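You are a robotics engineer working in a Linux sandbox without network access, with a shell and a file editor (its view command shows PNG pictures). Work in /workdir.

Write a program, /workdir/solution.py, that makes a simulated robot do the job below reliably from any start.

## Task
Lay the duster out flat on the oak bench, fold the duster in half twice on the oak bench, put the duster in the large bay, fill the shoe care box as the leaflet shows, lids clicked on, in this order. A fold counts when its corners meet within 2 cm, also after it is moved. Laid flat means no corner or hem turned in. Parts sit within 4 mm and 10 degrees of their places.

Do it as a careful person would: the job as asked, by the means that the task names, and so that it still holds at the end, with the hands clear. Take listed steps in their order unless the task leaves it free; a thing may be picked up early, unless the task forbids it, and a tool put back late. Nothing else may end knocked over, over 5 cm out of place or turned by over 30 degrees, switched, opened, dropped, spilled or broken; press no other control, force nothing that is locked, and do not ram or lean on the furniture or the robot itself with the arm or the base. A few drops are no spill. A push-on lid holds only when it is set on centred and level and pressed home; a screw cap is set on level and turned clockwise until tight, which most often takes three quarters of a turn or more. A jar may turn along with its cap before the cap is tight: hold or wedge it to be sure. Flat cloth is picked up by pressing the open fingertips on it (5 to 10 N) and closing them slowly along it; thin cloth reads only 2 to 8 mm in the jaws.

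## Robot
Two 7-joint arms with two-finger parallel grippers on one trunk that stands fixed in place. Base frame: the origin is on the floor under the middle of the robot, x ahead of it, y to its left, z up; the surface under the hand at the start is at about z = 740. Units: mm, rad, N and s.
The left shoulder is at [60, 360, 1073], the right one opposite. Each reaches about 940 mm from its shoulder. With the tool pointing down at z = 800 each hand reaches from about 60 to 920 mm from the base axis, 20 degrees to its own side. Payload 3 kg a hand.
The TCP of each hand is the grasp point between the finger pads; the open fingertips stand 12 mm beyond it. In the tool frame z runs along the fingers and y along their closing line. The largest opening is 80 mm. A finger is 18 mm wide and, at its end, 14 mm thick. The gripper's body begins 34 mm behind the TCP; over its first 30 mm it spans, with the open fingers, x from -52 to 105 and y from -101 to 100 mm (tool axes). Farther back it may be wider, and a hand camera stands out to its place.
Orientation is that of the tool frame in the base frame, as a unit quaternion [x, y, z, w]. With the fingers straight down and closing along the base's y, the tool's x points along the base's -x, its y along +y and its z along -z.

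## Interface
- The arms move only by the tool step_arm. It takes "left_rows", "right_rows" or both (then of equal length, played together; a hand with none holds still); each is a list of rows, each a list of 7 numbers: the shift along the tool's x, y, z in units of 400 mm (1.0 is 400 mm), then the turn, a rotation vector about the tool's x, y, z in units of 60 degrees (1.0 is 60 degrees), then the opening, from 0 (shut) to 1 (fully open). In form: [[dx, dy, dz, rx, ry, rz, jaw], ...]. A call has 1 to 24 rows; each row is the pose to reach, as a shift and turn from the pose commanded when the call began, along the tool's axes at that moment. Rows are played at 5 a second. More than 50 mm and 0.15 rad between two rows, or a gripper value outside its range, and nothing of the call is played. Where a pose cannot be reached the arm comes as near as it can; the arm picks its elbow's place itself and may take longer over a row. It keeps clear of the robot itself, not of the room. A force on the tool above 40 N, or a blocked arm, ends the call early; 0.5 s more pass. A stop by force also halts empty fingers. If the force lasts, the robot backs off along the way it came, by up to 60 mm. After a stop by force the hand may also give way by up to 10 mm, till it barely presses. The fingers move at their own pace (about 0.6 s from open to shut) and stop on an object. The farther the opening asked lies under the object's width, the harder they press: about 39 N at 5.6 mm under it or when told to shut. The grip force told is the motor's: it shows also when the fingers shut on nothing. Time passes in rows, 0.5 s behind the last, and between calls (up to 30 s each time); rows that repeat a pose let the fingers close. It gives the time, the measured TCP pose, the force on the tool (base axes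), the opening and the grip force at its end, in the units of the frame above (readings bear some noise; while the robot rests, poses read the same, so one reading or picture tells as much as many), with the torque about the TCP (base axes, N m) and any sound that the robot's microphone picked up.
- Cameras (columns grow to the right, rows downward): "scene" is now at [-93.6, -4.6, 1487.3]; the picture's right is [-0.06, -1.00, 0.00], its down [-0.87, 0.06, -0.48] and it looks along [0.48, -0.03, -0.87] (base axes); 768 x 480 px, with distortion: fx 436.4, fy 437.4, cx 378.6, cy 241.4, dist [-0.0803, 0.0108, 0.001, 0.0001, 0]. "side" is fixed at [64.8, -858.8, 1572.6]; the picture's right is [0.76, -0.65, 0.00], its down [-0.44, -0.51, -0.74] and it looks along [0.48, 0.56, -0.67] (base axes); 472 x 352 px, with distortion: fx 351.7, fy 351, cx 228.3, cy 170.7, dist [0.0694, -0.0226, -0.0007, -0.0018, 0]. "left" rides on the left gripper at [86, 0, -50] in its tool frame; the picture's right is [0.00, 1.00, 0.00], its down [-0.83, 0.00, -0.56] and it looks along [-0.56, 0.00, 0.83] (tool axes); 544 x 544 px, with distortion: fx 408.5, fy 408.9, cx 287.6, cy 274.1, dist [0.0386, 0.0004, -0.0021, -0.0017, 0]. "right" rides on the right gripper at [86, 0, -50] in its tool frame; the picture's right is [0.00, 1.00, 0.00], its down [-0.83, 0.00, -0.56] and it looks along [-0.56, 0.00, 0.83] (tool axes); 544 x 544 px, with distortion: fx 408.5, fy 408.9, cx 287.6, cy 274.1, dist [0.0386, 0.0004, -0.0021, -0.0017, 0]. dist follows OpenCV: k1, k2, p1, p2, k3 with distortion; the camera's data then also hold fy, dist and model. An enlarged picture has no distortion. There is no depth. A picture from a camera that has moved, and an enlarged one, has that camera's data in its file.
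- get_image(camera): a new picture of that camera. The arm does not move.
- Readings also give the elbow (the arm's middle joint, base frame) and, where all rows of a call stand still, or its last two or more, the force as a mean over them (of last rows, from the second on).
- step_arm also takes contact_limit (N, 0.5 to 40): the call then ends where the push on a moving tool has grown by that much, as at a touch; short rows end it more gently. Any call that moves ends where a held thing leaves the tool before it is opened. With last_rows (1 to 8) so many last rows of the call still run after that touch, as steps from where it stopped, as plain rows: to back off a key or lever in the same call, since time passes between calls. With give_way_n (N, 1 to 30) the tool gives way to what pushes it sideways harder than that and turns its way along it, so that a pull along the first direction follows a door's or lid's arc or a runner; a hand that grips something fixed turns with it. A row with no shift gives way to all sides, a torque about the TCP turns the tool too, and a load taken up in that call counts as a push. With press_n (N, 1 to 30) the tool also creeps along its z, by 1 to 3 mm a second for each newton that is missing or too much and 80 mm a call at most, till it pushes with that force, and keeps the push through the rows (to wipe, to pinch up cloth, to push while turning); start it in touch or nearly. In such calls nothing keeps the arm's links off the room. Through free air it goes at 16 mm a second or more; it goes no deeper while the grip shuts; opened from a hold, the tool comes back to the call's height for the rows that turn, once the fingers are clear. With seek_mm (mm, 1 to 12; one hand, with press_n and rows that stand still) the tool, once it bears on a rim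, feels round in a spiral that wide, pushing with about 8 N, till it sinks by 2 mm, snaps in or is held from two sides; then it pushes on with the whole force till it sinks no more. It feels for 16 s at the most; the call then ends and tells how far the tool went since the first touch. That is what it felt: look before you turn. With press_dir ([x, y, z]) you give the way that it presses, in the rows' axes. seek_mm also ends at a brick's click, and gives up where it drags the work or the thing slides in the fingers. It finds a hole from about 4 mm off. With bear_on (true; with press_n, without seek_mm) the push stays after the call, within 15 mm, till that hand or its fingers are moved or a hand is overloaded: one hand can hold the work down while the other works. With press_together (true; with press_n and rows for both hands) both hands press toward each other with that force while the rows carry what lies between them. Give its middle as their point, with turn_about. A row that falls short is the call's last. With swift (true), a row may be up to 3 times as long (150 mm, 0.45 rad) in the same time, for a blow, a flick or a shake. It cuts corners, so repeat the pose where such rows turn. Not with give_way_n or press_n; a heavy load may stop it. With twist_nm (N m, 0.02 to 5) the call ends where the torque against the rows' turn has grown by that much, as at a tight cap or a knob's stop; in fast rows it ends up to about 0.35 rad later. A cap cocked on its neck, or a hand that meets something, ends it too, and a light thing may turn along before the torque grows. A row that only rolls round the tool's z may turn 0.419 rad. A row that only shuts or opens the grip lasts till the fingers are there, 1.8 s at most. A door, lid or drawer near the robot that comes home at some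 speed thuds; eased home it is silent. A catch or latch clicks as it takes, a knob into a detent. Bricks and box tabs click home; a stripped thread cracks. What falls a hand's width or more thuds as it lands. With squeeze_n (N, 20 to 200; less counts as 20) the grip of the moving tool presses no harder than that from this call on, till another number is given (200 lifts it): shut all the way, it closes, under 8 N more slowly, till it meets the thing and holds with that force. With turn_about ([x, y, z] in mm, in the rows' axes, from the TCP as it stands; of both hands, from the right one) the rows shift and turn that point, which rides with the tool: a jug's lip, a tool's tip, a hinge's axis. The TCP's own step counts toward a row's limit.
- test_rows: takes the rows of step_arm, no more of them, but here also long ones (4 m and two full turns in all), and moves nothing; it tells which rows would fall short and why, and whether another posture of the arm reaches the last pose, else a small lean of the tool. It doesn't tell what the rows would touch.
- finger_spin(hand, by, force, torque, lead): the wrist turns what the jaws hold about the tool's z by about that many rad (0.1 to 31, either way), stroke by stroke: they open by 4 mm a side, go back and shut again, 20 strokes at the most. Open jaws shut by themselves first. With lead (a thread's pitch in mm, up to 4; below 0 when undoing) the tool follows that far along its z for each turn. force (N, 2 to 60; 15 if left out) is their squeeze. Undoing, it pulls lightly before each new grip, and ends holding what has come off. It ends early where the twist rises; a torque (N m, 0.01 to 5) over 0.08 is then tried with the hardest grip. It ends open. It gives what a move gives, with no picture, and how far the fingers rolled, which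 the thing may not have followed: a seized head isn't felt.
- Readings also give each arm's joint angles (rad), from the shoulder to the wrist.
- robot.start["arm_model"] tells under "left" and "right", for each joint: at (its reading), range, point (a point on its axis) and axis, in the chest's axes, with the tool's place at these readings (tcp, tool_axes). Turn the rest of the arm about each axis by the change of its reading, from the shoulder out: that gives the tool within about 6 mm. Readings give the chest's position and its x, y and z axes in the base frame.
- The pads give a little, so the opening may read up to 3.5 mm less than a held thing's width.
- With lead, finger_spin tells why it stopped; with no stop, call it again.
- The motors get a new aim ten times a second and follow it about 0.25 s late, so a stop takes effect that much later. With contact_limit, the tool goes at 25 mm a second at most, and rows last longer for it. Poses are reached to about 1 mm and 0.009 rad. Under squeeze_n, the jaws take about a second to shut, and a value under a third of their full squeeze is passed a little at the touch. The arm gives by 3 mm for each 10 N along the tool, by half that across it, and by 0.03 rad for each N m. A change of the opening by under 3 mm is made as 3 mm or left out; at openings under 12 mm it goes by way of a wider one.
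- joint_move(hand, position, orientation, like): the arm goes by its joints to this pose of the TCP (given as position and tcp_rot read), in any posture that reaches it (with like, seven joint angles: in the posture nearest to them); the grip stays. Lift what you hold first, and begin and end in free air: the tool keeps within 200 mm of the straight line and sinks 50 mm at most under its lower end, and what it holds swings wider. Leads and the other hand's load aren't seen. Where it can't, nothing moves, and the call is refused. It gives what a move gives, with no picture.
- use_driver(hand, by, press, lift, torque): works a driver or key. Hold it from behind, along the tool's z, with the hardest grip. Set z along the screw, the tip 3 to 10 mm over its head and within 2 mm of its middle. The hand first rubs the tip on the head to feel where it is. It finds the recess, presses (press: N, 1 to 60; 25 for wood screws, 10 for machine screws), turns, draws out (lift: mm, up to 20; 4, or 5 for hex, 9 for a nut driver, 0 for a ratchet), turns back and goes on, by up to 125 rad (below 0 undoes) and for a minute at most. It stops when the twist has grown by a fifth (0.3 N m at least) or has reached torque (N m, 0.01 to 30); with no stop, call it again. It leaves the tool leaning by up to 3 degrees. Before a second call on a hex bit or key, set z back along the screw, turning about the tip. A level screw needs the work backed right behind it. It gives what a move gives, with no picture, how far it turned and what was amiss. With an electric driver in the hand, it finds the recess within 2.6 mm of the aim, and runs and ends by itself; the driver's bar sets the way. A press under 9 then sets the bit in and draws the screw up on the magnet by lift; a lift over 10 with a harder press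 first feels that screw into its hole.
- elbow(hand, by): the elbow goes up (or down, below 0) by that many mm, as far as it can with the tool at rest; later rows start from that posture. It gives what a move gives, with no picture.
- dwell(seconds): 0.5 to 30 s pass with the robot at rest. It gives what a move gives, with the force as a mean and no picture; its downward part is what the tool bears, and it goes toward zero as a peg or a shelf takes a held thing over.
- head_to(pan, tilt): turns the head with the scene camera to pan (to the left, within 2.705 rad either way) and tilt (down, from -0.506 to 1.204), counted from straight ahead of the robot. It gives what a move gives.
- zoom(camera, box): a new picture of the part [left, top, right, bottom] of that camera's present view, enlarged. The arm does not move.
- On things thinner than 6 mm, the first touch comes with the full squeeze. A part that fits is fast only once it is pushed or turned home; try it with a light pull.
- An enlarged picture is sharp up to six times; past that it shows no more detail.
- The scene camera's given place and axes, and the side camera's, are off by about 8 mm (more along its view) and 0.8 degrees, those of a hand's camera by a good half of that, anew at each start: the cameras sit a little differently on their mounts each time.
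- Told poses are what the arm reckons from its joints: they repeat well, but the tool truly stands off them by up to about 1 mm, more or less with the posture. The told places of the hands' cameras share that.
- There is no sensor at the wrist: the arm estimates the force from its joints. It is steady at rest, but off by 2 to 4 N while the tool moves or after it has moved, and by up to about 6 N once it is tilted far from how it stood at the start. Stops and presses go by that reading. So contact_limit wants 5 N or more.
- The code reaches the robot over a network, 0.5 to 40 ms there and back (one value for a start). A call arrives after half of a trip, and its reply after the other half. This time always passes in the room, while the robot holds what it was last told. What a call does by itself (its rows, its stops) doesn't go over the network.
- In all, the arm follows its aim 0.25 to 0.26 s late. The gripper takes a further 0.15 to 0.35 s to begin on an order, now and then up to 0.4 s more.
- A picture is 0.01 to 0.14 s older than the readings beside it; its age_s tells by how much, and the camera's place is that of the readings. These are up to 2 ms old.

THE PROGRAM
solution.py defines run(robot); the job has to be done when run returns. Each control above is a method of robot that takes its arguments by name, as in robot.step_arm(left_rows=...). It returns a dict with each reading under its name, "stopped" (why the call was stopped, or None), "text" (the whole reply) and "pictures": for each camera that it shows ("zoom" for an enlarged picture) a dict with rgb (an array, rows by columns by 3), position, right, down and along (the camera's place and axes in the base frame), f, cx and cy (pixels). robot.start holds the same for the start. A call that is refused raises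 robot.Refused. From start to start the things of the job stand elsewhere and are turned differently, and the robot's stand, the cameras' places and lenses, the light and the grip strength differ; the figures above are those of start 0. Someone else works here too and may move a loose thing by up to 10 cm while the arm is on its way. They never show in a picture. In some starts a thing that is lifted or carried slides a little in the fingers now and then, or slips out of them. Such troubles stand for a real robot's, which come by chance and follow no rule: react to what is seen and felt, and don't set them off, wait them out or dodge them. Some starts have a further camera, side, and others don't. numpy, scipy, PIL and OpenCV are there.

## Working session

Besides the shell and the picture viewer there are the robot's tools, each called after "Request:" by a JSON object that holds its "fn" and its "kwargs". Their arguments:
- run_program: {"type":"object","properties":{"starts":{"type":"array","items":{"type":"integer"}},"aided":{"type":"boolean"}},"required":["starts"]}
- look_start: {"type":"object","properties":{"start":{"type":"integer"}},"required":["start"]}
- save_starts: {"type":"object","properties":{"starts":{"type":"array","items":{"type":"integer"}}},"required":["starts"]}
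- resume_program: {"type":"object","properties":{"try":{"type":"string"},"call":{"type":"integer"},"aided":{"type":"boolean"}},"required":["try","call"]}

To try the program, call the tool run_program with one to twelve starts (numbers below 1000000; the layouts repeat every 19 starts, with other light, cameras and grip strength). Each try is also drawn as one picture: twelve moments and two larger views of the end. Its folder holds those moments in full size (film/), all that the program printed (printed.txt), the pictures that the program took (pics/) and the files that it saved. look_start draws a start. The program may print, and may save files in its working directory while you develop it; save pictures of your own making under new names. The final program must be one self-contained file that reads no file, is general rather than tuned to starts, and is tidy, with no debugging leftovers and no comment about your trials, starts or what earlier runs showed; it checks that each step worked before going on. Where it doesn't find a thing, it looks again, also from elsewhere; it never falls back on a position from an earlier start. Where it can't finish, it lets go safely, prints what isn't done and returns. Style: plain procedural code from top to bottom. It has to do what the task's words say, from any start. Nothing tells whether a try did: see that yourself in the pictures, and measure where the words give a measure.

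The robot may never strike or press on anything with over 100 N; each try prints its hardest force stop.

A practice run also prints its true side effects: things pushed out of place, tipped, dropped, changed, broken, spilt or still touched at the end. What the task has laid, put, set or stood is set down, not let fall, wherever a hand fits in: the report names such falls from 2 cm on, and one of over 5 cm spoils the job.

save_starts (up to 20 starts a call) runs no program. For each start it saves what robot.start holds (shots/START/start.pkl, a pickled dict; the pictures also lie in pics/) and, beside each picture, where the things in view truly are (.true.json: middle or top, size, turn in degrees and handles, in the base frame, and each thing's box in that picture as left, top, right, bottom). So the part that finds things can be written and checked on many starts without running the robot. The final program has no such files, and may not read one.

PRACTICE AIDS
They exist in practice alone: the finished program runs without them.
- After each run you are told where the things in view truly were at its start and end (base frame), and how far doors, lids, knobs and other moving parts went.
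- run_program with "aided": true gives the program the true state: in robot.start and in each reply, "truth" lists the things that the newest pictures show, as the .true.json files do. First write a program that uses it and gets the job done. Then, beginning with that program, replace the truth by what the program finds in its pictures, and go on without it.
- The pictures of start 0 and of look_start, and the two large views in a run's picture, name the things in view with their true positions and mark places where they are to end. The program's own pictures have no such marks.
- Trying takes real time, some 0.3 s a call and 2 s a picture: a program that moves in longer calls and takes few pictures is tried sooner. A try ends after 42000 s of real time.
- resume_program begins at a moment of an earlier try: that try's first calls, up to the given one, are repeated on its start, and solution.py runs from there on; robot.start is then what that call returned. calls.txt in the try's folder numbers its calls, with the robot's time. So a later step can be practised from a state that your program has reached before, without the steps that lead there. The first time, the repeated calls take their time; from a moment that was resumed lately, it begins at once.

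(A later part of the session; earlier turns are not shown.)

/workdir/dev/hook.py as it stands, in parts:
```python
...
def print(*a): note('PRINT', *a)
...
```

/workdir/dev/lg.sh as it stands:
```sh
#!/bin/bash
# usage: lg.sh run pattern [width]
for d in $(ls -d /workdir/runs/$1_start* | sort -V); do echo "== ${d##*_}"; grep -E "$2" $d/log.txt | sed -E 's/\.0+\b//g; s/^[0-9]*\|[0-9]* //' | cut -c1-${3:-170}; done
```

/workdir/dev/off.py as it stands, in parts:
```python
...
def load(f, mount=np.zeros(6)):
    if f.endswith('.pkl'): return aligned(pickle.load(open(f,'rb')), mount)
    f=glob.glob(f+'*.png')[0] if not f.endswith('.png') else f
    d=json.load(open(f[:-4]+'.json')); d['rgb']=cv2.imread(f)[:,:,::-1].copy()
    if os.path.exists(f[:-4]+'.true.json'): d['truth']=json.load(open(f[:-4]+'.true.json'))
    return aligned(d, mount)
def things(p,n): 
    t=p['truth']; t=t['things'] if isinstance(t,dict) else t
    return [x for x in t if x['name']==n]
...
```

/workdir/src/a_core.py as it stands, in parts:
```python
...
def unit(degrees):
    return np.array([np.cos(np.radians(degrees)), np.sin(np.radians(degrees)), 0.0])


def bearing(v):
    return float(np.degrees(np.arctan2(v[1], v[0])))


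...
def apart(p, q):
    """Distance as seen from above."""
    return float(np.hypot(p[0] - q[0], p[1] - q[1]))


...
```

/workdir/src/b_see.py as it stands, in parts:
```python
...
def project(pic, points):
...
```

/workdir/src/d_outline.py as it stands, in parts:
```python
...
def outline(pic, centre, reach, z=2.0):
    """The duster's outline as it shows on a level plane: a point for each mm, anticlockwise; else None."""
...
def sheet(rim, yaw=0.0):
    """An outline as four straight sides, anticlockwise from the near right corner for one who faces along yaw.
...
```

```bash
cd /workdir && grep -n "def " dev/xs.py dev/xt.py dev/xu.py dev/x1[0-4].py; sed -n '/def first2/,/^def [a-z]*[0-9]*(.*):$/p' dev/x*.py | head -80
```

```text
dev/xs.py:1:def rolled(R, u, deg):
dev/xs.py:4:def creep_pinch(t, u, w, z, press=7, step=5.):
dev/xs.py:15:def iron(hands, u, z):
dev/xs.py:22:def sfold(end, phi, I, J, tag, lean=0, short=4, z1=761):
dev/xs.py:26:    def P(c, ph, z, l):
dev/xs.py:44:def lay1(hl):
dev/xs.py:46:def spread2(robot, hl):
dev/xs.py:58:def carry(kind, c, u1, K=None, w=46, roll=3, off=0):
dev/xs.py:77:def tidy():
dev/xs.py:85:def away():
dev/xs.py:87:def press_on(spots, z, jaw=0):
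dev/xs.py:92:def flap(c, short=27):
dev/xs.py:104:def rel(c, K): return (c[K[:3]] - c[K[3]]).round().astype(int)
dev/xs.py:105:def second(c, K, d=14, roll=2, short=8, w=44):
dev/xs.py:114:def variant():
dev/xs.py:116:def finish(hands):
dev/xs.py:121:def carry2(c, K, side, how, lift, w=46, inset=14, roll=3, off=0, zend=769):
dev/xs.py:145:def square(c):
dev/xs.py:149:def first(c, kind, short, dx, stretch):
dev/xs.py:157:    def goal(c):
dev/xt.py:1:def creep(t, u, w, z, press=7, step=5., ratio=0.5, last=12):
dev/xt.py:14:def first2(c, sg, short=24, dx=2, stretch=3, ideal=True):
dev/xt.py:26:def second2(c, K, D, d=12, w=44, ratio=0.5, short=15, lean=5):
dev/xt.py:36:def packet(c):
dev/xt.py:40:def slide(mid, goal, turn, hand='right', press=6, z=765):
dev/xt.py:46:def carry3(c, K, sg, kind, lift, w=46, inset=14, roll=3, zend=769):
dev/xt.py:70:def iron3(q, inward, outward):
dev/xt.py:76:def spread3(robot, inward, outward):
dev/xt.py:86:    def err(tag):
dev/xt.py:90:def spread4(robot, out, hang, inset=11, side=14, w=40):
dev/xt.py:101:def ironerr(tag, q):
dev/xu.py:1:def carry4(c, K, how='across', lift=75, w=46, inset=14, roll=3, zend=769, off=0, press=7, sym=False, ratio=0.5, zp=763, flip=0, pics=True):
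dev/x10.py:2:def main(robot):
dev/x11.py:3:def main(robot):
dev/x12.py:3:def main(robot):
dev/x13.py:3:def iron4(hang=65, inward=10):
dev/x13.py:8:def main(robot):
dev/x14.py:1:def main(robot):
def first2(c, sg, short=24, dx=2, stretch=3, ideal=True):
    """sg = 1 lifts the left hem, -1 the right one"""
    k, q, s = square(c); u = sg * unit(bearing(s) - 90); far, near = ('right', 'left') if now.cy < 0 else ('left', 'right'); S = {far: 1, near: -1}
    note('square', (c[k] - q).round().astype(int)[1:3])
    i0, i1, j0, j1 = (0, 1, 3, 2) if sg > 0 else (3, 2, 0, 1)
    R = {h: facing(bearing(s)) for h in HANDS}; I = {far: i1, near: i0}; Q = q if ideal else c[k]
    where = lambda c, h, e: (Q[I[h]] + (11 + e) * u - 14 * S[h] * s, R[h])
    both(lambda h: [(at(where(c, h, 0)[0], 880), R[h], 40)]); pinch(where, HANDS, c=c); c = corners('d', 230)
    half = apart(position('left'), position('right')) / 2 + stretch; s = flat(c[k[j1]] - c[k[j0]]); u = sg * unit(bearing(s) - 90)
    m = c[k[j0]] + (146.5 + dx) * s; T = {h: m - short * u + half * S[h] * s for h in HANDS}
    arc(T, {h: facing(bearing(s)) for h in HANDS}, z1=761); release(HANDS, u, 50, 759)
    return [k[i1], k[j1], k[i0], k[j0]]
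def second2(c, K, D, d=12, w=44, ratio=0.5, short=15, lean=5):
```

```bash
cd /workdir && cat dev/xu.py; dev/lg.sh 037 'ERR1|CLOTH b|CLOTH f|CLOTH i' 200; dev/lg.sh 045 'corner|pinched|sheet|width|STUCK|pressed' 200
```

```text
def carry4(c, K, how='across', lift=75, w=46, inset=14, roll=3, zend=769, off=0, press=7, sym=False, ratio=0.5, zp=763, flip=0, pics=True):
    hand = 'right'; yaw = now.box[3]; B = lambda x, y: placed([x, y, 0], now.box)[0]
    q = np.array(true_things('duster')[0]['corners']); mid = q.mean(0); out = wrap(bearing(q[1] - q[0]), yaw - 90, 90); u = unit(out); t = unit(out + 90)
    r0 = rel(placed(c, [0, 0, 0, 180 - out]), K); reach = max((p - mid) @ u for p in q); m = mid + (reach - inset) * u + off * t
    H = (lambda o: facing(o + 90)) if how == 'across' else (lambda o: facing(o + 180)); R = H(out)
    move(hand, at(m, 880), R); keep('j0', picture(hand))
    if not press:
        Rr = rolled(R, u, roll); go({hand: [(at(m, 815), Rr, w), (at(m, zp), None, w)]}); q0 = position(hand)
        path = [(q0, Rr, w)]
        if not sym:
            for j in np.linspace(w, 12, int(round((w - 12) / 5)) + 1)[1:]: path += [(path[-1][0], Rr, j), (q0 - u * (w - j) * ratio, Rr, j)]
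        play({hand: path + [(path[-1][0], Rr, 0)] * 2}, squeeze_n=60); status('pinched', [hand])
    elif how == 'across' and not sym: creep({hand: (m, rolled(R, u, roll))}, u, w, zp, press=press, ratio=ratio)
    else:
        Rr = rolled(R, u, roll)
        go({hand: [(at(m, 815), Rr, w), (at(m, zp), None, w)]})
        if not play({hand: [(position(hand), Rr, w)] * 3 + [(position(hand), Rr, 0)] * 2}, press_n=press, squeeze_n=60): still(2, [hand], jaw=0, squeeze_n=60)
        status('pinched', [hand])
    c2 = corners('j', 110); note('DRAG', (c2 - c)[K].round().astype(int)); keep('j1', picture(hand)); hi = 740 + lift; p = position(hand); r = (p - mid) @ u + 10
    o = (p - mid) @ t; end = B(-62 + o, -r); v = unit(yaw - 90)
    go({hand: [(at(p + 10 * v, 790), H(yaw - 90), None), (at(B(-62 + o, 105), hi), None, None)] if lift < 160 else [(at(p - 20 * v, 800), None, None), (at(p - 80 * v, hi), None, None), (at(B(-62 + o, 130), hi), H(yaw - 90), None)]}, step=22); c2 = corners('k', 130); note('LIFTED', opening(hand), rel(placed(c2, [0, 0, 0, 270 - yaw]), K) - r0); keep('k1', picture(hand))
    go({hand: [(at(B(-62 + o, 50), hi), None, None), (at(B(-62 + o, 5), 0.6 * hi + 0.4 * zend), None, None), (at(end - 20 * v, 0.27 * hi + 0.73 * zend), None, None), (at(end, zend), None, None)]}, step=22)
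    bay = B(-62, 0); now.focus = bay; c2 = corners(); note('HELD', opening(hand), rel(placed(c2, [0, 0, 0, 270 - yaw]), K) - r0); release([hand], v, 0, zend, 30)
    go({hand: [(at(bay, 930), facing(yaw), 80)]}); keep('m1', picture(hand)); c2 = corners(); r1 = rel(placed(c2, [0, 0, 0, 270 - yaw]), K)
    note('END', how, lift, spreads(c2), r1, 'change', r1 - r0, 'at', placed(np.array(true_things('duster')[0]['corners']) - bay, [0, 0, 0, -yaw])[:, :2].astype(int))
== start0
CLOTH b [[582,154,742],[290,158,741],[283,-135,749],[576,-131,741]] 0.98 749
CLOTH f [[575,-120,757],[282,-118,756],[277,-124,744],[571,-124,741]] 0.53 758
ERR1 [4,4,16] [5,6,12]
CLOTH i [[531,-68,746],[523,-62,741],[535,-58,741],[529,-49,744]] 0.25 758
== start2
CLOTH b [[672,187,741],[380,168,741],[396,-125,748],[684,-99,741]] 0.99 748
CLOTH f [[687,-88,756],[394,-110,756],[393,-119,744],[682,-88,741]] 0.51 757
ERR1 [5,0,15] [1,9,12]
CLOTH i [[669,-25,750],[638,-27,741],[678,72,741],[559,79,748]] 0.32 781
== start3
CLOTH b [[679,135,741],[389,128,741],[393,-164,748],[684,-150,741]] 0.99 748
CLOTH f [[681,-124,751],[397,-110,745],[391,-143,745],[681,-169,741]] 0.47 758
ERR1 [0,45,10] [6,33,0]
== start6
CLOTH b [[575,186,745],[284,178,741],[287,-117,748],[580,-101,741]] 0.99 748
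CLOTH f [[574,-91,759],[282,-100,756],[281,-109,744],[575,-90,741]] 0.51 759
ERR1 [-1,-1,18] [1,9,12]
CLOTH i [[537,-43,747],[529,-31,741],[538,-27,741],[517,-28,744]] 0.27 756
== start9
CLOTH b [[626,180,742],[335,172,741],[341,-121,749],[629,-105,741]] 0.99 750
CLOTH f [[627,-94,757],[332,-106,757],[334,-114,744],[626,-93,741]] 0.51 758
ERR1 [1,-1,16] [-2,8,13]
CLOTH i [[593,-42,746],[588,-36,741],[596,-32,741],[598,-29,741]] 0.27 757
== start12
CLOTH b [[570,35,745],[279,24,741],[286,-270,748],[578,-249,741]] 0.99 748
CLOTH f [[575,-239,757],[285,-254,755],[282,-260,744],[576,-238,741]] 0.51 757
ERR1 [-1,-1,16] [3,6,11]
CLOTH i [[543,-188,749],[528,-181,741],[539,-176,741],[548,-175,741]] 0.28 762
== start13
CLOTH b [[624,122,742],[333,118,741],[333,-175,749],[626,-163,741]] 0.99 749
CLOTH f [[623,-155,757],[330,-159,756],[329,-162,744],[623,-150,741]] 0.50 757
ERR1 [0,-5,16] [1,3,12]
CLOTH i [[602,-82,745],[585,-82,741],[598,-74,741],[600,-70,741]] 0.27 760
== start15
CLOTH b [[733,191,741],[442,185,741],[444,-108,747],[739,-92,741]] 0.99 748
CLOTH f [[734,-79,758],[441,-86,758],[439,-96,744],[735,-80,741]] 0.50 758
ERR1 [-1,1,17] [2,10,14]
CLOTH i [[696,-28,750],[683,-23,741],[694,-18,741],[697,-15,742]] 0.27 760
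== start0
corner tip [0.81,148.1,130.2,-174.7] [1.7,138.4] [503.5,-124.8,759.2] true-est [c0[1,-2,-2]]
pinched [[left,[494.9,-119.8,755.8],1.8]]
corner tip [0.58,103.3,53.4,151] [1.8,104.4] [435.8,-144.8,744] true-est [c3[0,1,-3]]
pinched [[right,[437.2,-126.6,753.5],2.5]]
sheet [[296,296,293,296],stray,5.3,yaw,0.60,[433,2,742]] OPEN 0.99 [[581,147,741],[289,145,741],[287,-148,747],[577,-139,741]]
corner left [579.5,149.9,742] true-est [c0[1,-3,-1]]
corner right [287.4,147.6,742] true-est [c1[2,-3,-1]]
pinched [[left,[566.9,136.1,753.7],2.3],[right,[302.1,137.5,753.6],2.3]]
sheet [[295,149,301,150],stray,10.7,yaw,0.75,[429,-62,744]] FOLD1 [1,0,17][4,7,12][[576,-127,741],[282,-139,744]]
corner right [579.5,-128.7,742] true-est [c0[-3,2,16],c3[-4,2,-1]]
corner left [576.4,5.8,742] true-est []
pinched [[right,[549.5,-111.4,755.8],4.1],[left,[547.9,-10.1,755.2],4.1]]
pinched2 FOLD1 [0,-6,1][3,8,12][[548,-125,742],[290,-139,744]]
corner right [535.7,-63.3,742] true-est [c1[-12,0,-1],c2[1,9,-1]]
sheet [[171,197,155,151],stray,38.4,yaw,10.3,[487,23,748]] FOLD1 [1,-3,4][-14,-9,0][[584,-6,742],[538,-52,741]]
== start9
corner tip [4.1,146.8,129.4,-175.5] [1.4,136.6] [553.5,-22.1,757.4] true-est [c0[1,-5,0]]
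pinched [[left,[545,-16,755.6],1.8]]
corner tip [1.3,116.9,68.6,164.9] [1.5,117.1] [522.8,-36.5,742] true-est [c3[-1,0,-1]]
pinched [[right,[520.6,-17.3,754.2],2.2]]
sheet [[299,296,292,297],stray,5.9,yaw,0.99,[475,35,742]] OPEN 1 [[623,180,742],[333,178,741],[332,-117,748],[625,-105,741]]
corner left [620.7,186.2,742] true-est [c0[2,-6,0]]
corner right [329.7,178.3,742] true-est [c1[3,0,-1]]
pinched [[left,[608.3,173.5,753.4],2.2],[right,[344,168.3,754.1],2.5]]
sheet [[298,152,298,144],stray,10.4,yaw,-0.02,[473,-33,744]] FOLD1 [-9,-24,5][2,0,13][[623,-91,741],[328,-100,743]]
corner right [626.2,-105.8,742] true-est [c0[-12,-9,4],c3[-3,15,-1]]
corner left [621,39,742] true-est []
pinched [[right,[596.4,-83.5,756],3.8],[left,[591.6,19.3,754.9],9.2]]
pinched2 FOLD1 [8,-31,12][2,1,12][[596,-81,742],[333,-98,743]]
corner right [600,-27.7,742] true-est [c1[-10,1,-1],c2[0,7,-1]]
sheet [[145,151,141,149],stray,8.2,yaw,3.1,[524,45,748]] SPREAD 46[[-28,-33,16],[-17,-24,0],[-7,-18,1]] c3 [606,-2,741]
sheet [[148,156,142,163],stray,12,yaw,65.5,[626,-59,748]] SPREAD 35[[-12,-30,14],[-18,-24,0],[-7,-18,0]] c3 [705,-13,741]
pinched [[right,[602.8,-120.6,762.9],3.5]]
sheet None SPREAD 34[[-14,-29,8],[-7,-16,-2],[-5,-16,-1]] c3 [636,-226,751]
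```

```bash
cd /workdir && cat dev/pics.py dev/off.py; sed -n 26,36p dev/xt.py; sed -n 1,13p dev/xt.py; sed -n 22,44p dev/xs.py; sed -n 116,120p dev/xs.py; sed -n 145,149p dev/xs.py; ls runs/046_start99; head -c 1500 runs/046_start99/calls.txt
```

```text
# usage: pics.py px cols run_start:name,name ...   (names like 045l; a bare letter or * pattern is globbed)
exec(open('/workdir/dev/off.py').read())
W, cols = int(sys.argv[1]), int(sys.argv[2]); ims = []
for arg in sys.argv[3:]:
    d, names = arg.split(':'); run, k = d.split('_'); fs = sorted(glob.glob(f'runs/{run}_start{k}/my_*.pkl'))
    sel = []
    for n in names.split(','):
        if '~' in n: a, b = n.split('~'); sel += fs[int(a or 0):int(b) if b else None]
        else: sel.append(fs[int(n)] if int(n) < len(fs) else None)
    for f in sel:
        if f is None: ims.append(np.zeros((W, W, 3), np.uint8)); continue
        p = load(f); t = things(p, 'duster') if p.get('truth') else []; im = p['rgb'][:, :, ::-1].copy()
        if im.shape[0] != im.shape[1]:
            if t:
                uv = project(p, np.array(t[0]['own_corners'] + t[0]['corners'])); (x0, y0), (x1, y1) = uv.min(0), uv.max(0)
                s = int(max(x1 - x0, y1 - y0) + 60); im = cv2.getRectSubPix(im, (s, s), (float(x0 + x1) / 2, float(y0 + y1) / 2))
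            else: im = im[:, 144:624]
        im = cv2.resize(im, (W, W), interpolation=cv2.INTER_AREA if im.shape[0] > W else cv2.INTER_CUBIC)
        cv2.putText(im, f'{k}:{fs.index(f)}:{f[-8:-4]}', (3, 14), 0, 0.5, (255, 255, 0), 1, cv2.LINE_AA); ims.append(im)
mont('tmp/m.png', ims, cols, W)
import os, sys, glob, pickle, json, re, time
os.chdir('/workdir')
for _f in sorted(glob.glob('src/[a-e]_*.py')): exec(open(_f).read())
sys.path.insert(0,'dev'); from mont import mont
np.set_printoptions(precision=2, suppress=True, linewidth=200)
def note(*a, **k): pass
def load(f, mount=np.zeros(6)):
    if f.endswith('.pkl'): return aligned(pickle.load(open(f,'rb')), mount)
    f=glob.glob(f+'*.png')[0] if not f.endswith('.png') else f
    d=json.load(open(f[:-4]+'.json')); d['rgb']=cv2.imread(f)[:,:,::-1].copy()
    if os.path.exists(f[:-4]+'.true.json'): d['truth']=json.load(open(f[:-4]+'.true.json'))
    return aligned(d, mount)
def things(p,n): 
    t=p['truth']; t=t['things'] if isinstance(t,dict) else t
    return [x for x in t if x['name']==n]
def draw(pic, items, crop=None, k=2):
    im=cv2.resize(pic['rgb'][:,:,::-1],None,fx=k,fy=k,interpolation=cv2.INTER_CUBIC); al=[]
    for model,pose in items:
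        uv=(project(pic,placed(model[:,:3],pose))+.5)*k-.5; al.append(uv)
        for u,v in uv: cv2.circle(im,(int(round(u*8)),int(round(v*8))),9,(0,255,0),-1,cv2.LINE_AA,3)
    if crop:
        al=np.vstack(al); c=(al.min(0)+al.max(0))/2; s=int((al.max(0)-al.min(0)).max()+crop)
        im=cv2.getRectSubPix(im,(s,s),tuple(map(float,c)))
    return im
def radial(pic, pose, rs, blur=0.8):
    return np.array([np.sqrt(edge_strength(pic, ring(r,0,n=120), pose, blur)[0]).mean() for r in rs])
def peaks(xs, v): return [(round(float(xs[i]),2), round(float(v[i]),2)) for i in range(1,len(v)-1) if v[i]>v[i-1] and v[i]>=v[i+1] and v[i]>0.15]
NAME={'tin':'polish tin','lid':'polish lid','brush':'shining brush','dauber':'polish dauber'}
def second2(c, K, D, d=12, w=44, ratio=0.5, short=15, lean=5):
    held, free = K[:2], K[2:]
    u = flat(c[K[1]] - c[K[3]]); s = -SIDE[D] * unit(bearing(u) + 90); R = {h: facing(bearing(u) - 90 * SIDE[h], lean) for h in HANDS}
    t = {h: (c[held].mean(0) - (w / 2 - 10) * u + (d if h == D else d + 116 - (lean - 5) * 2) * s, rolled(R[h], u, 2)) for h in HANDS}
    both(lambda h: [(at(t[h][0], 880), R[h], w)])
    for h in HANDS: keep('f' + h[0], picture(h))
    creep(t, u, w, 758, ratio=ratio); c1 = corners('g', 200); note('DRAG', (c1 - c)[K].round().astype(int))
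    sfold(at([now.xf - 25, now.cy], 0), 90, {D: held}, {D: free}, 'h', z1=764, short=short, lean=lean)
    c = corners(); note('ERR2', spreads(c), rel(c, K), 'tcp', position(D) - c[K[3]]); keep('h2', picture(D)); q = {h: position(h) for h in HANDS}
    press_on({h: q[h] + 7 * unit(0) for h in HANDS}, 760); c = corners(); note('ERR2', spreads(c), rel(c, K)); keep('h3', picture(D))
def packet(c):
def creep(t, u, w, z, press=7, step=5., ratio=0.5, last=12):
    go({h: [(at(p, 815), R, w), (at(p, z), R, w)] for h, (p, R) in t.items()})
    q = {h: position(h) for h in t}; jaws = list(np.linspace(w, last, min(9, int(round((w - last) / step))) + 1)); lead = 3
    for attempt in range(4):
        paths = {}
        for h, (p, R) in t.items():
            z0 = position(h)[2]; path = [(position(h), R, jaws[0])] * lead
            for j in jaws[1:]: path += [(path[-1][0], R, j), (at(q[h] - u * (w - j) * ratio, z0), R, j)]
            paths[h] = path + [(path[-1][0], R, 0)] * 2
        if play(paths, press_n=press, squeeze_n=60): break
        done = max(0, (int(re.search(r'row (\d+)', now.reading['text']).group(1)) - lead + 1) // 2) if re.search(r'row (\d+)', now.reading['text']) else 0
        jaws = jaws[min(done, len(jaws) - 1):]; lead = 1
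    status('creep', t)
def sfold(end, phi, I, J, tag, lean=0, short=4, z1=761):
    half = apart(position('left'), position('right')) / 2 - 1; u = unit(phi - 90); s = unit(phi)
    mid = (position('left') + position('right')) / 2; phi0 = bearing(position('left') - position('right'))
    top = end + 45 * u
    def P(c, ph, z, l):
        return {h: (p, back(p, R) if abs(ph - 90) < 20 else R) for h, (p, R) in pair(c, ph, half, z, l).items()}
    poses = [P(mid, phi0, 830, 0), P(mid - [70, 0, 0], phi0, 950, 0), P(mid - [70, 0, 0], phi0, 1045, 0)]; mid = mid - [70, 0, 0]
    poses += [P(mid + (top - mid) * t, phi0 + (phi - phi0) * t, 1045, lean * t) for t in ((.25, .5, .75, 1) if abs(phi - phi0) > 20 else (1,))]
    ok = go({h: [(*p[h], None) for p in poses] for h in HANDS}, step=35); still(3)
    c = corners(tag + 'h', 230); note('hang', ok, [opening(h) for h in HANDS])
    ok = go({h: [(*P(top - d * u, phi, z, lean)[h], None) for d, z in LAYIT + [(190, 862), (140, 848)]] for h in HANDS}, step=25)
    c = corners(tag + 'l', 230); keep(tag + 'L', picture('left')); keep(tag + 'R', picture('right'))
    free = {h: c[J[h]].mean(0) for h in J}; held = {h: c[I[h]].mean(0) - position(h) for h in I}
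    note('free', ok, {h: (c[J[h]] - end).round().tolist() for h in J}, 'held', {h: _fmt(held[h]) for h in I})
    goal = {h: free[h] - (held[h] @ s) * s - short * u for h in J}
    if len(J) == 2: m = (goal['left'] + goal['right']) / 2; phi2 = wrap(bearing(goal['left'] - goal['right']), phi)
    else: h, = J; m = goal[h] - SIDE[h] * half * s; phi2 = phi
    mid = (position('left') + position('right')) / 2; D = apart(m, mid)
    poses = [P(mid + (m - mid) * t, phi + (phi2 - phi) * t, z1 + (848 - z1) * np.sin(np.pi / 2 * (1 - t)) ** 0.9, lean) for t in np.linspace(0, 1, 9)[1:]]
    go({h: [(*p[h], 0) for p in poses] for h in HANDS}); status('down')
    play({h: [(position(h), rotation(h), 36)] * 2 + [(position(h) + dz * UP, rotation(h), 36) for dz in (15, 30)] for h in HANDS})
    return u
def lay1(hl):
def finish(hands):
    for _ in range(1):
        if all(now.reading[h + '_gripper_force'] > 25 for h in hands): break
        still(2, hands, jaw=0, squeeze_n=60)
    status('shut', hands)
def square(c):
    """ideal corners from the two near ones"""
    k = order(c); q = c[k].copy(); s = unit(bearing(q[0] - q[3]) - 90); q[1] = q[0] + 293 * s; q[2] = q[3] + 293 * s
    return k, q, s
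def first(c, kind, short, dx, stretch):
calls.txt
film
film.png
log.txt
my_027s.pkl
my_030l.pkl
my_036s.pkl
my_039r.pkl
my_054s.pkl
my_056l.pkl
my_057r.pkl
my_068s.pkl
my_070r.pkl
my_071l.pkl
my_077d.pkl
my_080r.pkl
my_086s.pkl
pics
printed.txt
solution.py
state_026.pkl
state_054.pkl
state_068.pkl
1 1.9 s step_arm
2 3.0 s head_to
3 3.0 s get_image
4 3.1 s zoom
5 3.1 s zoom
6 6.9 s step_arm
7 6.9 s get_image
8 6.9 s get_image
9 9.4 s step_arm
10 9.4 s get_image
11 9.5 s get_image
12 10.7 s step_arm
13 10.7 s get_image
14 10.8 s get_image
15 13.5 s step_arm
16 13.5 s get_image
17 13.5 s get_image
18 16.1 s step_arm
19 16.1 s get_image
20 16.1 s get_image
21 17.2 s step_arm
22 17.2 s get_image
23 17.2 s get_image
24 26.8 s step_arm
25 27.2 s get_image
26 27.5 s zoom
27 36.7 s zoom
28 40.7 s step_arm
29 41.6 s step_arm
30 41.6 s get_image
31 42.5 s step_arm
32 43.5 s step_arm
33 45.1 s step_arm
34 45.9 s step_arm
35 48.4 s step_arm
36 48.4 s zoom
37 51.0 s step_arm
38 51.9 s step_arm
39 51.9 s get_image
40 53.0 s step_arm
41 53.9 s step_arm
42 55.6 s step_arm
43 56.3 s step_arm
44 61.4 s step_arm
45 63.3 s step_arm
46 68.6 s step_arm
47 69.4 s step_arm
48 71.7 s step_arm
49 72.8 s step_arm
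50 74.5 s step_arm
51 75.6 s step_arm
52 76.7 s step_arm
53 79.3 s step_arm
54 79.3 s zoom
55 83.4 s step_arm
56 83.4 s get_image
57 83.5 s get_image
58 84.4 s step_arm
59 86.1 s step_arm
60 88.0 s step_arm
61 88.7 s step_arm
62 92.5 s step_arm
63 94.6 s step_arm
64 96.0 s step_arm
65 97.1 s step_arm
66 98.2 s step_arm
67 102.2 s step_arm
68 102.2 s zoom
69 106.5 s step_arm
70 106.5 s get_image
71 106.5 s get_image
72 108.4 s step_arm
73 110.1 s step_arm
74 120.4 s step_arm
75 121.3 s step_arm
76 122.0 s step_arm
77 122.0 s zoom
78 127.4 s step_arm
79 132.5 s step_arm
80 132.5 s get_imag
```

```bash
cd /workdir && python3 dev/pics.py 330 4 046_99:4,7,10,12 046_101:4,7,10,12 046_103:4,7,10,11 046_97:4,7,10,11
```

```text
(no output)
```

View /workdir/tmp/m.png

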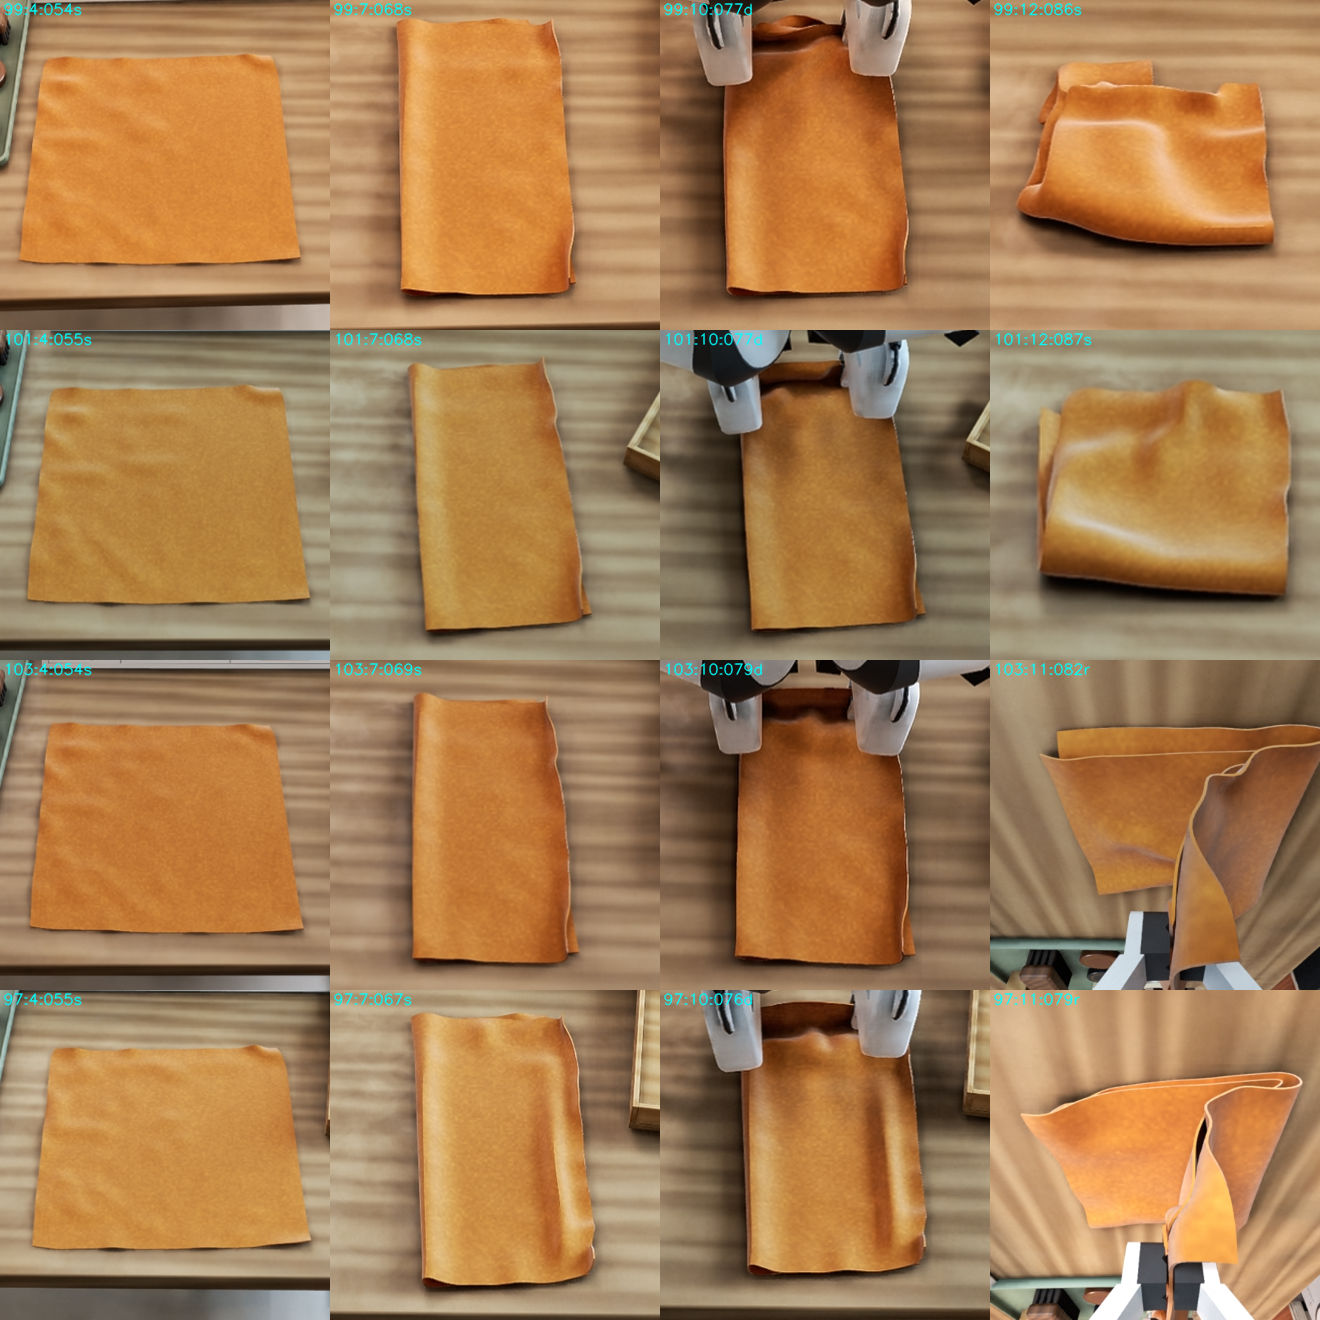

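```bash
cd /workdir && cat > tmp/a1.py <<'EOF'
exec(open('/workdir/dev/off.py').read())
for run,k in [('045',0),('045',9)]+[('046',k) for k in (97,98,99,101,102,103,106,107,129)]:
    d=f'runs/{run}_start{k}'; fs=sorted(glob.glob(d+'/my_*.pkl'))
    if len(fs)<8: continue
    p=pickle.load(open(fs[4],'rb')); c=np.array(things(p,'duster')[0]['own_corners'])
    s=sheet(outline(p,c.mean(0),240)); nr,fr,fl,nl=s.corners
    pin=[l for l in open(d+'/log.txt') if 'pinched [[' in l][2]
    P=[np.array(eval(x)) for x in re.findall(r'\[[-\d.]+,[-\d.]+,[-\d.]+\]',pin)]
    way=bearing(fr-nr); a,r=unit(way),unit(way-90)
    en=nr+11*a-39*r; ef=en+(apart(*P)+6)*a-8*r
    c2=np.array(things(pickle.load(open(fs[7],'rb')),'duster')[0]['own_corners'])
    L=lambda v: np.round([v@a,-v@r]).astype(int)
    print(k,'way %.1f true %.1f'%(way,bearing(c[3]-c[2])),'c2-nr',L(c[2]-nr),'c3-fr',L(c[3]-fr),'| pinch-c0',L(P[0]-c[0]),'pinch-c1',L(P[1]-c[1]),'| drag c3',L(c2[3]-c[3]),'c2',L(c2[2]-c[2]),'| c0-end',L(c2[0]-ef),int(c2[0][2]-740),'c1-end',L(c2[1]-en),int(c2[1][2]-740),'| end-c3',L(ef-c2[3]),'end-c2',L(en-c2[2]))
EOF
python3 tmp/a1.py; dev/lg.sh 037 'CLOTH d|square|pinch0' 150 | head -60
```

```text
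0 way 0.9 true 1.8 c2-nr [2 0] c3-fr [-5  4] | pinch-c0 [-14 -11] pinch-c1 [13 -8] | drag c3 [-1 12] c2 [-5  9] | c0-end [ 10 -31] 18 c1-end [-10 -23] 16 | end-c3 [-9 31] end-c2 [14 30]
9 way 1.1 true 2.3 c2-nr [ 4 -1] c3-fr [-3  5] | pinch-c0 [-15  -6] pinch-c1 [ 11 -10] | drag c3 [-2 14] c2 [-4 17] | c0-end [  4 -52] 6 c1-end [ -9 -23] 16 | end-c3 [-14  28] end-c2 [11 23]
97 way 2.1 true 4.3 c2-nr [ 4 -1] c3-fr [-2 10] | pinch-c0 [-14  -7] pinch-c1 [ 15 -13] | drag c3 [-3 18] c2 [-4 17] | c0-end [  2 -33] 15 c1-end [ -4 -27] 17 | end-c3 [-13  19] end-c2 [11 23]
98 way -0.5 true 1.2 c2-nr [ 3 -3] c3-fr [-1  5] | pinch-c0 [-13 -11] pinch-c1 [ 16 -12] | drag c3 [-3  9] c2 [-2 12] | c0-end [  6 -43] 20 c1-end [-14 -20] 17 | end-c3 [-15  33] end-c2 [10 30]
99 way 0.0 true 1.6 c2-nr [4 0] c3-fr [-3  8] | pinch-c0 [-13  -8] pinch-c1 [ 16 -12] | drag c3 [-1 11] c2 [-2  2] | c0-end [  9 -49] 13 c1-end [-12 -30] 18 | end-c3 [-20  28] end-c2 [ 9 37]
101 way 1.4 true 2.5 c2-nr [ 1 -1] c3-fr [-3  5] | pinch-c0 [-16 -11] pinch-c1 [ 15 -11] | drag c3 [ 2 13] c2 [  2 -12] | c0-end [ 15 -43] 17 c1-end [-10 -42] 17 | end-c3 [-19  29] end-c2 [ 8 52]
102 way 1.5 true 1.8 c2-nr [ 2 -1] c3-fr [-6  1] | pinch-c0 [-17 -11] pinch-c1 [ 16 -12] | drag c3 [ 0 16] c2 [-1  9] | c0-end [ 14 -34] 18 c1-end [-11 -19] 17 | end-c3 [-15  30] end-c2 [ 9 31]
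103 way -0.0 true 1.4 c2-nr [ 3 -1] c3-fr [-1  7] | pinch-c0 [-15 -11] pinch-c1 [ 14 -14] | drag c3 [-1 13] c2 [ 0 10] | c0-end [  9 -35] 19 c1-end [-13 -17] 17 | end-c3 [-16  27] end-c2 [ 8 30]
106 way -2.4 true -1.6 c2-nr [7 1] c3-fr [-4  5] | pinch-c0 [-12 -10] pinch-c1 [ 12 -16] | drag c3 [-8 16] c2 [8 7] | c0-end [ 10 -30] 7 c1-end [ -6 -29] -13 | end-c3 [-10  26] end-c2 [-4 31]
107 way 2.6 true 3.9 c2-nr [ 1 -1] c3-fr [-2  6] | pinch-c0 [-11 -11] pinch-c1 [ 14 -13] | drag c3 [-1 10] c2 [ 0 11] | c0-end [  4 -45] 16 c1-end [-11 -20] 17 | end-c3 [-10  31] end-c2 [ 9 29]
129 way -0.8 true 0.4 c2-nr [ 5 -1] c3-fr [-1  5] | pinch-c0 [-13  -9] pinch-c1 [ 16 -14] | drag c3 [-1 12] c2 [-2 10] | c0-end [  8 -46] 17 c1-end [-14 -23] 15 | end-c3 [-18  30] end-c2 [ 8 30]
== start0
pinch0 left [494.8,-121.5,756.2] F [-0.10,-0.30,6.2] open 1.8 39.1
pinch0 right [469.8,-119.2,753.4] F [-0.20,0.90,6.8] open 2.3 39.3
square [[-1,3,1],[0,11,-8]]
pinch0 left [569.3,139.8,753.9] F [0.90,-3.2,6.6] open 2.3 38.9
pinch0 right [304.1,146.7,753.9] F [3,-1.7,6.6] open 2.3 38.6
CLOTH d [[581,140,744],[291,148,741],[279,-115,749],[571,-117,741]] 0.94 755
== start2
pinch0 left [595.8,-20.5,755.3] F [-2.6,2.3,7.3] open 1.8 44.1
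pinch0 right [524.1,-23.7,754] F [-2.4,-2,8.2] open 2.4 43.9
square [[-1,3,0],[-5,10,-7]]
pinch0 left [660.3,171.6,753.3] F [1.1,-1.5,6.6] open 2.2 43.8
pinch0 right [395.3,158.3,754.1] F [-0.30,-2.9,7] open 2.2 43.7
CLOTH d [[671,173,744],[381,158,742],[393,-108,748],[682,-85,741]] 0.94 755
== start3
pinch0 left [594.9,-121.6,755.8] F [-2.1,1.7,7.8] open 1.9 31
pinch0 right [530.8,-125.9,753.8] F [0.50,-1.1,7.2] open 2.5 31.5
square [[-3,3,0],[-2,10,-7]]
pinch0 left [403.6,116.6,753.6] F [-3.9,3.7,20.5] open 2.5 30.6
pinch0 right [669.4,120.4,753.9] F [0.30,-1,7] open 2.5 7.2
CLOTH d [[677,121,741],[391,117,741],[393,-146,748],[683,-132,741]] 0.93 755
== start6
pinch0 left [496.7,-70,756.1] F [-1.2,-0.70,7.3] open 1.8 34.1
pinch0 right [466.8,-70.7,753.4] F [-1.1,0.20,6.8] open 2.5 33.7
square [[-2,5,4],[0,13,-7]]
pinch0 left [564.2,169.2,753.6] F [-1,-0.50,8.2] open 3 7.2
pinch0 right [298.3,167.5,753.5] F [-0.80,-1.5,6.7] open 2.5 33.7
CLOTH d [[573,170,741],[284,168,742],[282,-98,748],[575,-89,741]] 0.95 755
== start9
pinch0 left [545.6,-20.9,755.5] F [-1.1,1.8,6.1] open 1.8 42.2
pinch0 right [510,-20.1,754.3] F [-1.8,-0.50,7] open 2.5 42.5
square [[-2,2,1],[-5,10,-8]]
pinch0 left [615.9,166,753.3] F [-0.40,2.6,7.5] open 2.8 11.7
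pinch0 right [349.4,162.5,754.2] F [-1.7,-0.90,7.2] open 2.5 42.1
CLOTH d [[625,167,743],[335,162,741],[335,-102,749],[626,-91,741]] 0.93 755
== start12
pinch0 left [495.3,-220.8,756] F [0.40,3.2,6.3] open 1.9 41.9
pinch0 right [464.7,-221.9,753.6] F [-1.9,-0.30,11] open 2.4 41.3
square [[-2,4,4],[-1,14,-7]]
pinch0 left [293.2,12.6,753.6] F [0.90,3.9,11.5] open 2.4 41.2
pinch0 right [559.4,20.4,753.7] F [-0.10,0.10,7.1] open 2.7 10.8
CLOTH d [[569,21,743],[281,13,741],[283,-252,748],[576,-236,741]] 0.94 754
== start13
pinch0 left [545.1,-120.9,755.8] F [-1.4,-0.70,6.1] open 1.6 43.5
pinch0 right [519.8,-120.9,753.8] F [-3.3,-0.50,7.3] open 2.2 43
square [[-2,4,1],[0,12,-8]]
pinch0 left [347.5,106.5,753.7] F [-0.60,0.40,8.3] open 2.2 42.5
pinch0 right [612.6,107.8,753.8] F [-1.2,-0.70,6.2] open 2.8 12.2
CLOTH d [[624,108,744],[333,107,741],[330,-157,749],[623,-148,741]] 0.94 755
== start15
pinch0 left [645.1,-70.6,756] F [-1.2,0.20,7] open 1.9 31.8
pinch0 right [563.9,-71.4,754.1] F [-0.40,-2.3,7.1] open 2.7 3.5
square [[-2,4,0],[2,14,-6]]
pinch0 left [722.4,174.9,753.9] F [1.8,0.30,7.3] open 3.1 4.3
pinch0 right [455.9,174.5,754.1] F [0,-2.9,6.9] open 2.5 32.2
CLOTH d [[732,176,741],[443,175,742],[439,-90,747],[733,-81,741]] 0.94 755
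```

```bash
cd /workdir && grep -h "edge\|bench" runs/046_start*/log.txt | cut -c1-170; tail -8 runs/046_start96/log.txt | cut -c1-400; cat > tmp/a2.py <<'EOF'
exec(open('/workdir/dev/off.py').read())
for k in (106,):
    d=f'runs/046_start{k}'
    for f in sorted(glob.glob(d+'/pics/*.true.json'))[:1]+sorted(glob.glob(d+'/my_*.pkl')):
        p=load(f) if f.endswith('pkl') else {'truth':json.load(open(f))}
        t=p['truth']; t=t['things'] if isinstance(t,dict) else t
        print(f[-16:],[(x['name'],x['centre'],x.get('turn')) for x in t if 'leaf' in x['name'] or 'bench' in x['name']])
EOF
python3 tmp/a2.py; cat runs/046_start106/printed.txt | head -20
```

```text
27|27 edge 248.0 [[682.6,-222.0,740.0],[679.7,198.0,740.0]] [553.0,40.0,740.0]
89|156 bench [572.0,343.0,752.0] [[682.7,-222.0,740.0],[679.7,196.0,740.0]] [-0.59,-0.79,0.00,0.56] 0.76
26|24 edge 248.0 [[692.8,-266.0,740.0],[689.6,152.0,740.0]] [553.0,6.0,740.0]
94|157 bench [591.0,304.0,752.0] [[692.8,-266.0,740.0],[689.5,152.0,740.0]] [0.46,0.46,0.00,-0.52] 0.75
26|26 edge 248.0 [[684.0,-274.0,740.0],[684.0,148.0,740.0]] [553.0,-14.6,740.0]
26|26 edge 180.0 [[685.3,-214.0,740.0],[688.6,94.1,740.0]] [485.0,-55.7,740.0]
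92|144 bench [572.1,249.6,752.0] [[685.3,-213.9,740.0],[689.3,96.1,740.0]] [0.13,0.27,0.00,-0.13] 0.73
26|28 edge 248.0 [[690.8,-383.8,740.0],[704.5,36.2,740.0]] [553.0,-117.3,740.0]
26|26 edge 396.0 [[849.0,-214.0,740.0],[845.8,196.0,740.0]] [681.0,37.6,740.0]
85|142 bench [717.3,355.8,752.0] [[849.0,-212.0,740.0],[845.8,196.0,740.0]] [-0.38,-1.8,0.00,1.1] 0.74
26|29 edge 346.0 [[787.9,-375.9,740.0],[801.1,38.2,740.0]] [651.0,-106.9,740.0]
26|28 edge 346.0 [[784.0,-170.0,740.0],[784.0,252.0,740.0]] [651.0,40.0,740.0]
26|26 edge 348.0 [[786.0,-272.0,740.0],[786.0,150.0,740.0]] [653.0,-6.0,740.0]
91|146 bench [673.0,292.0,752.0] [[786.0,-272.0,740.0],[786.0,150.0,740.0]] [-0.31,-0.69,0.00,0.37] 0.74
26|27 edge 298.0 [[741.5,-207.0,740.0],[830.2,189.1,740.0]] [603.0,24.0,740.0]
28|43   miss left [-1.8,6.6,1.4] 0.02
29|44   TEXT left hand out of reach, approached as far as the arm can: row 1 (row 1: the arm is stretched; short by 6.0 mm and 0.017 rad)
29|44   miss left [-1.7,5.8,0.70] 0.01
30|45 untwisted left [0.76,1.3,0.17,0.48,-0.17,1.4,-1.5]
31|46   TEXT left hand out of reach, approached as far as the arm can: row 1 (row 1: the arm is stretched; short by 7.0 mm and 0.017 rad)
31|46   miss left [-2.3,6.2,0.70] 0.01
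31|46 STUCK the left hand does not get where it should
32|48 END real 200.5Traceback (most recent call last):
  File "/workdir/tmp/a2.py", line 7, in <module>
    print(f[-16:],[(x['name'],x['centre'],x.get('turn')) for x in t if 'leaf' in x['name'] or 'bench' in x['name']])
                              ~^^^^^^^^^^
KeyError: 'centre'
```

```bash
cd /workdir && cat > tmp/a2.py <<'EOF'
exec(open('/workdir/dev/off.py').read())
ims=[]
for k in (106,99,107,96):
    d=f'runs/046_start{k}'
    s=pickle.load(open(sorted(glob.glob(d+'/state_*.pkl'))[0],'rb')); v=s['view']
    im=v['rgb'][:,:,::-1].copy()
    for p in project(v,np.vstack([s['leaflet'],[[s['edge'],y,740] for y in (-220,160)]])): cv2.circle(im,tuple(p.astype(int).tolist()),4,(0,0,255),-1)
    ims.append(im)
    if k==106: print([(x['name'],list(x)) for x in json.load(open(sorted(glob.glob(d+'/pics/*.true.json'))[0]))['things'] if 'leaf' in x['name'] or 'bench' in x['name']] if isinstance(json.load(open(sorted(glob.glob(d+'/pics/*.true.json'))[0])),dict) else [x for x in json.load(open(sorted(glob.glob(d+'/pics/*.true.json'))[0])) if 'leaf' in x['name'] or 'bench' in x['name']])
cv2.imwrite('tmp/m.png',cv2.resize(np.vstack([np.hstack(ims[:2]),np.hstack(ims[2:])]),None,fx=0.85,fy=0.85,interpolation=cv2.INTER_AREA))
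EOF
python3 tmp/a2.py
```

```text
Traceback (most recent call last):
  File "/workdir/tmp/a2.py", line 9, in <module>
    if k==106: print([(x['name'],list(x)) for x in json.load(open(sorted(glob.glob(d+'/pics/*.true.json'))[0]))['things'] if 'leaf' in x['name'] or 'bench' in x['name']] if isinstance(json.load(open(sorted(glob.glob(d+'/pics/*.true.json'))[0])),dict) else [x for x in json.load(open(sorted(glob.glob(d+'/pics/*.true.json'))[0])) if 'leaf' in x['name'] or 'bench' in x['name']])
                                                                                                                                                                                                       ~~~~~~~~~~~~~~~~~~~~~~~~~~~~~~~~~~~~~~~~^^^
IndexError: list index out of range
```

View /workdir/tmp/m.png

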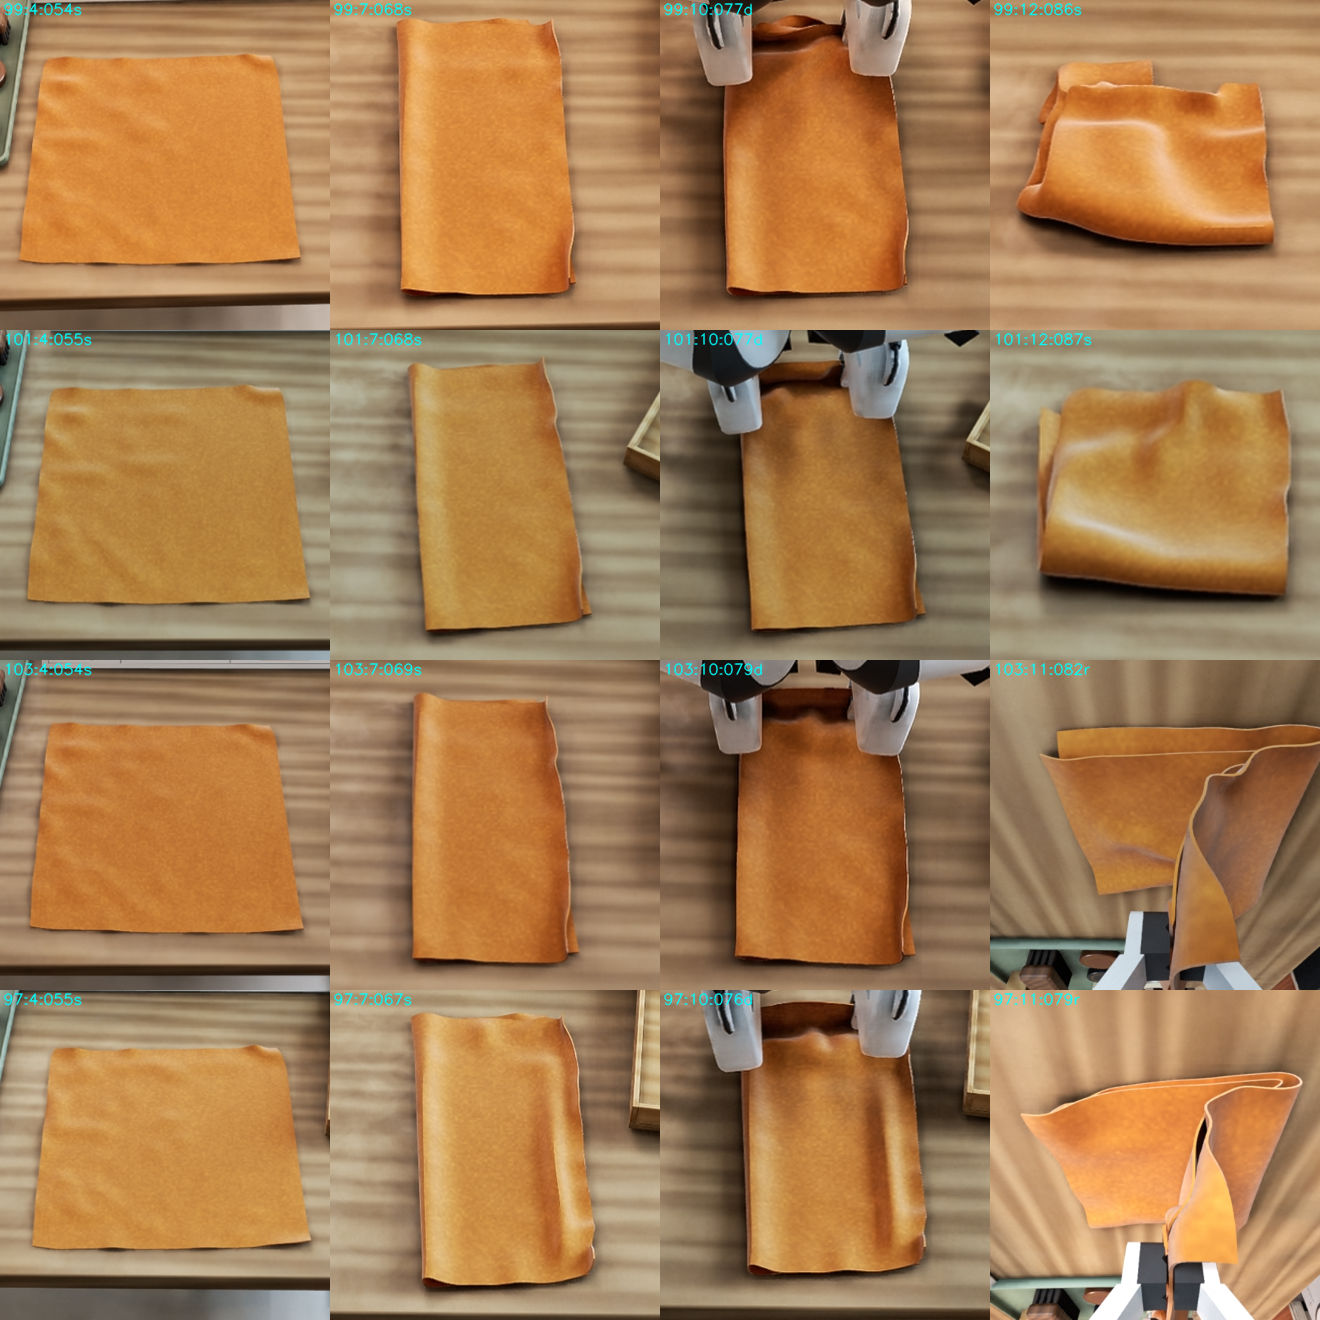

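```bash
cd /workdir && sed -i '/if k==106/d' tmp/a2.py && python3 tmp/a2.py && echo ok
```

```text
ok
```

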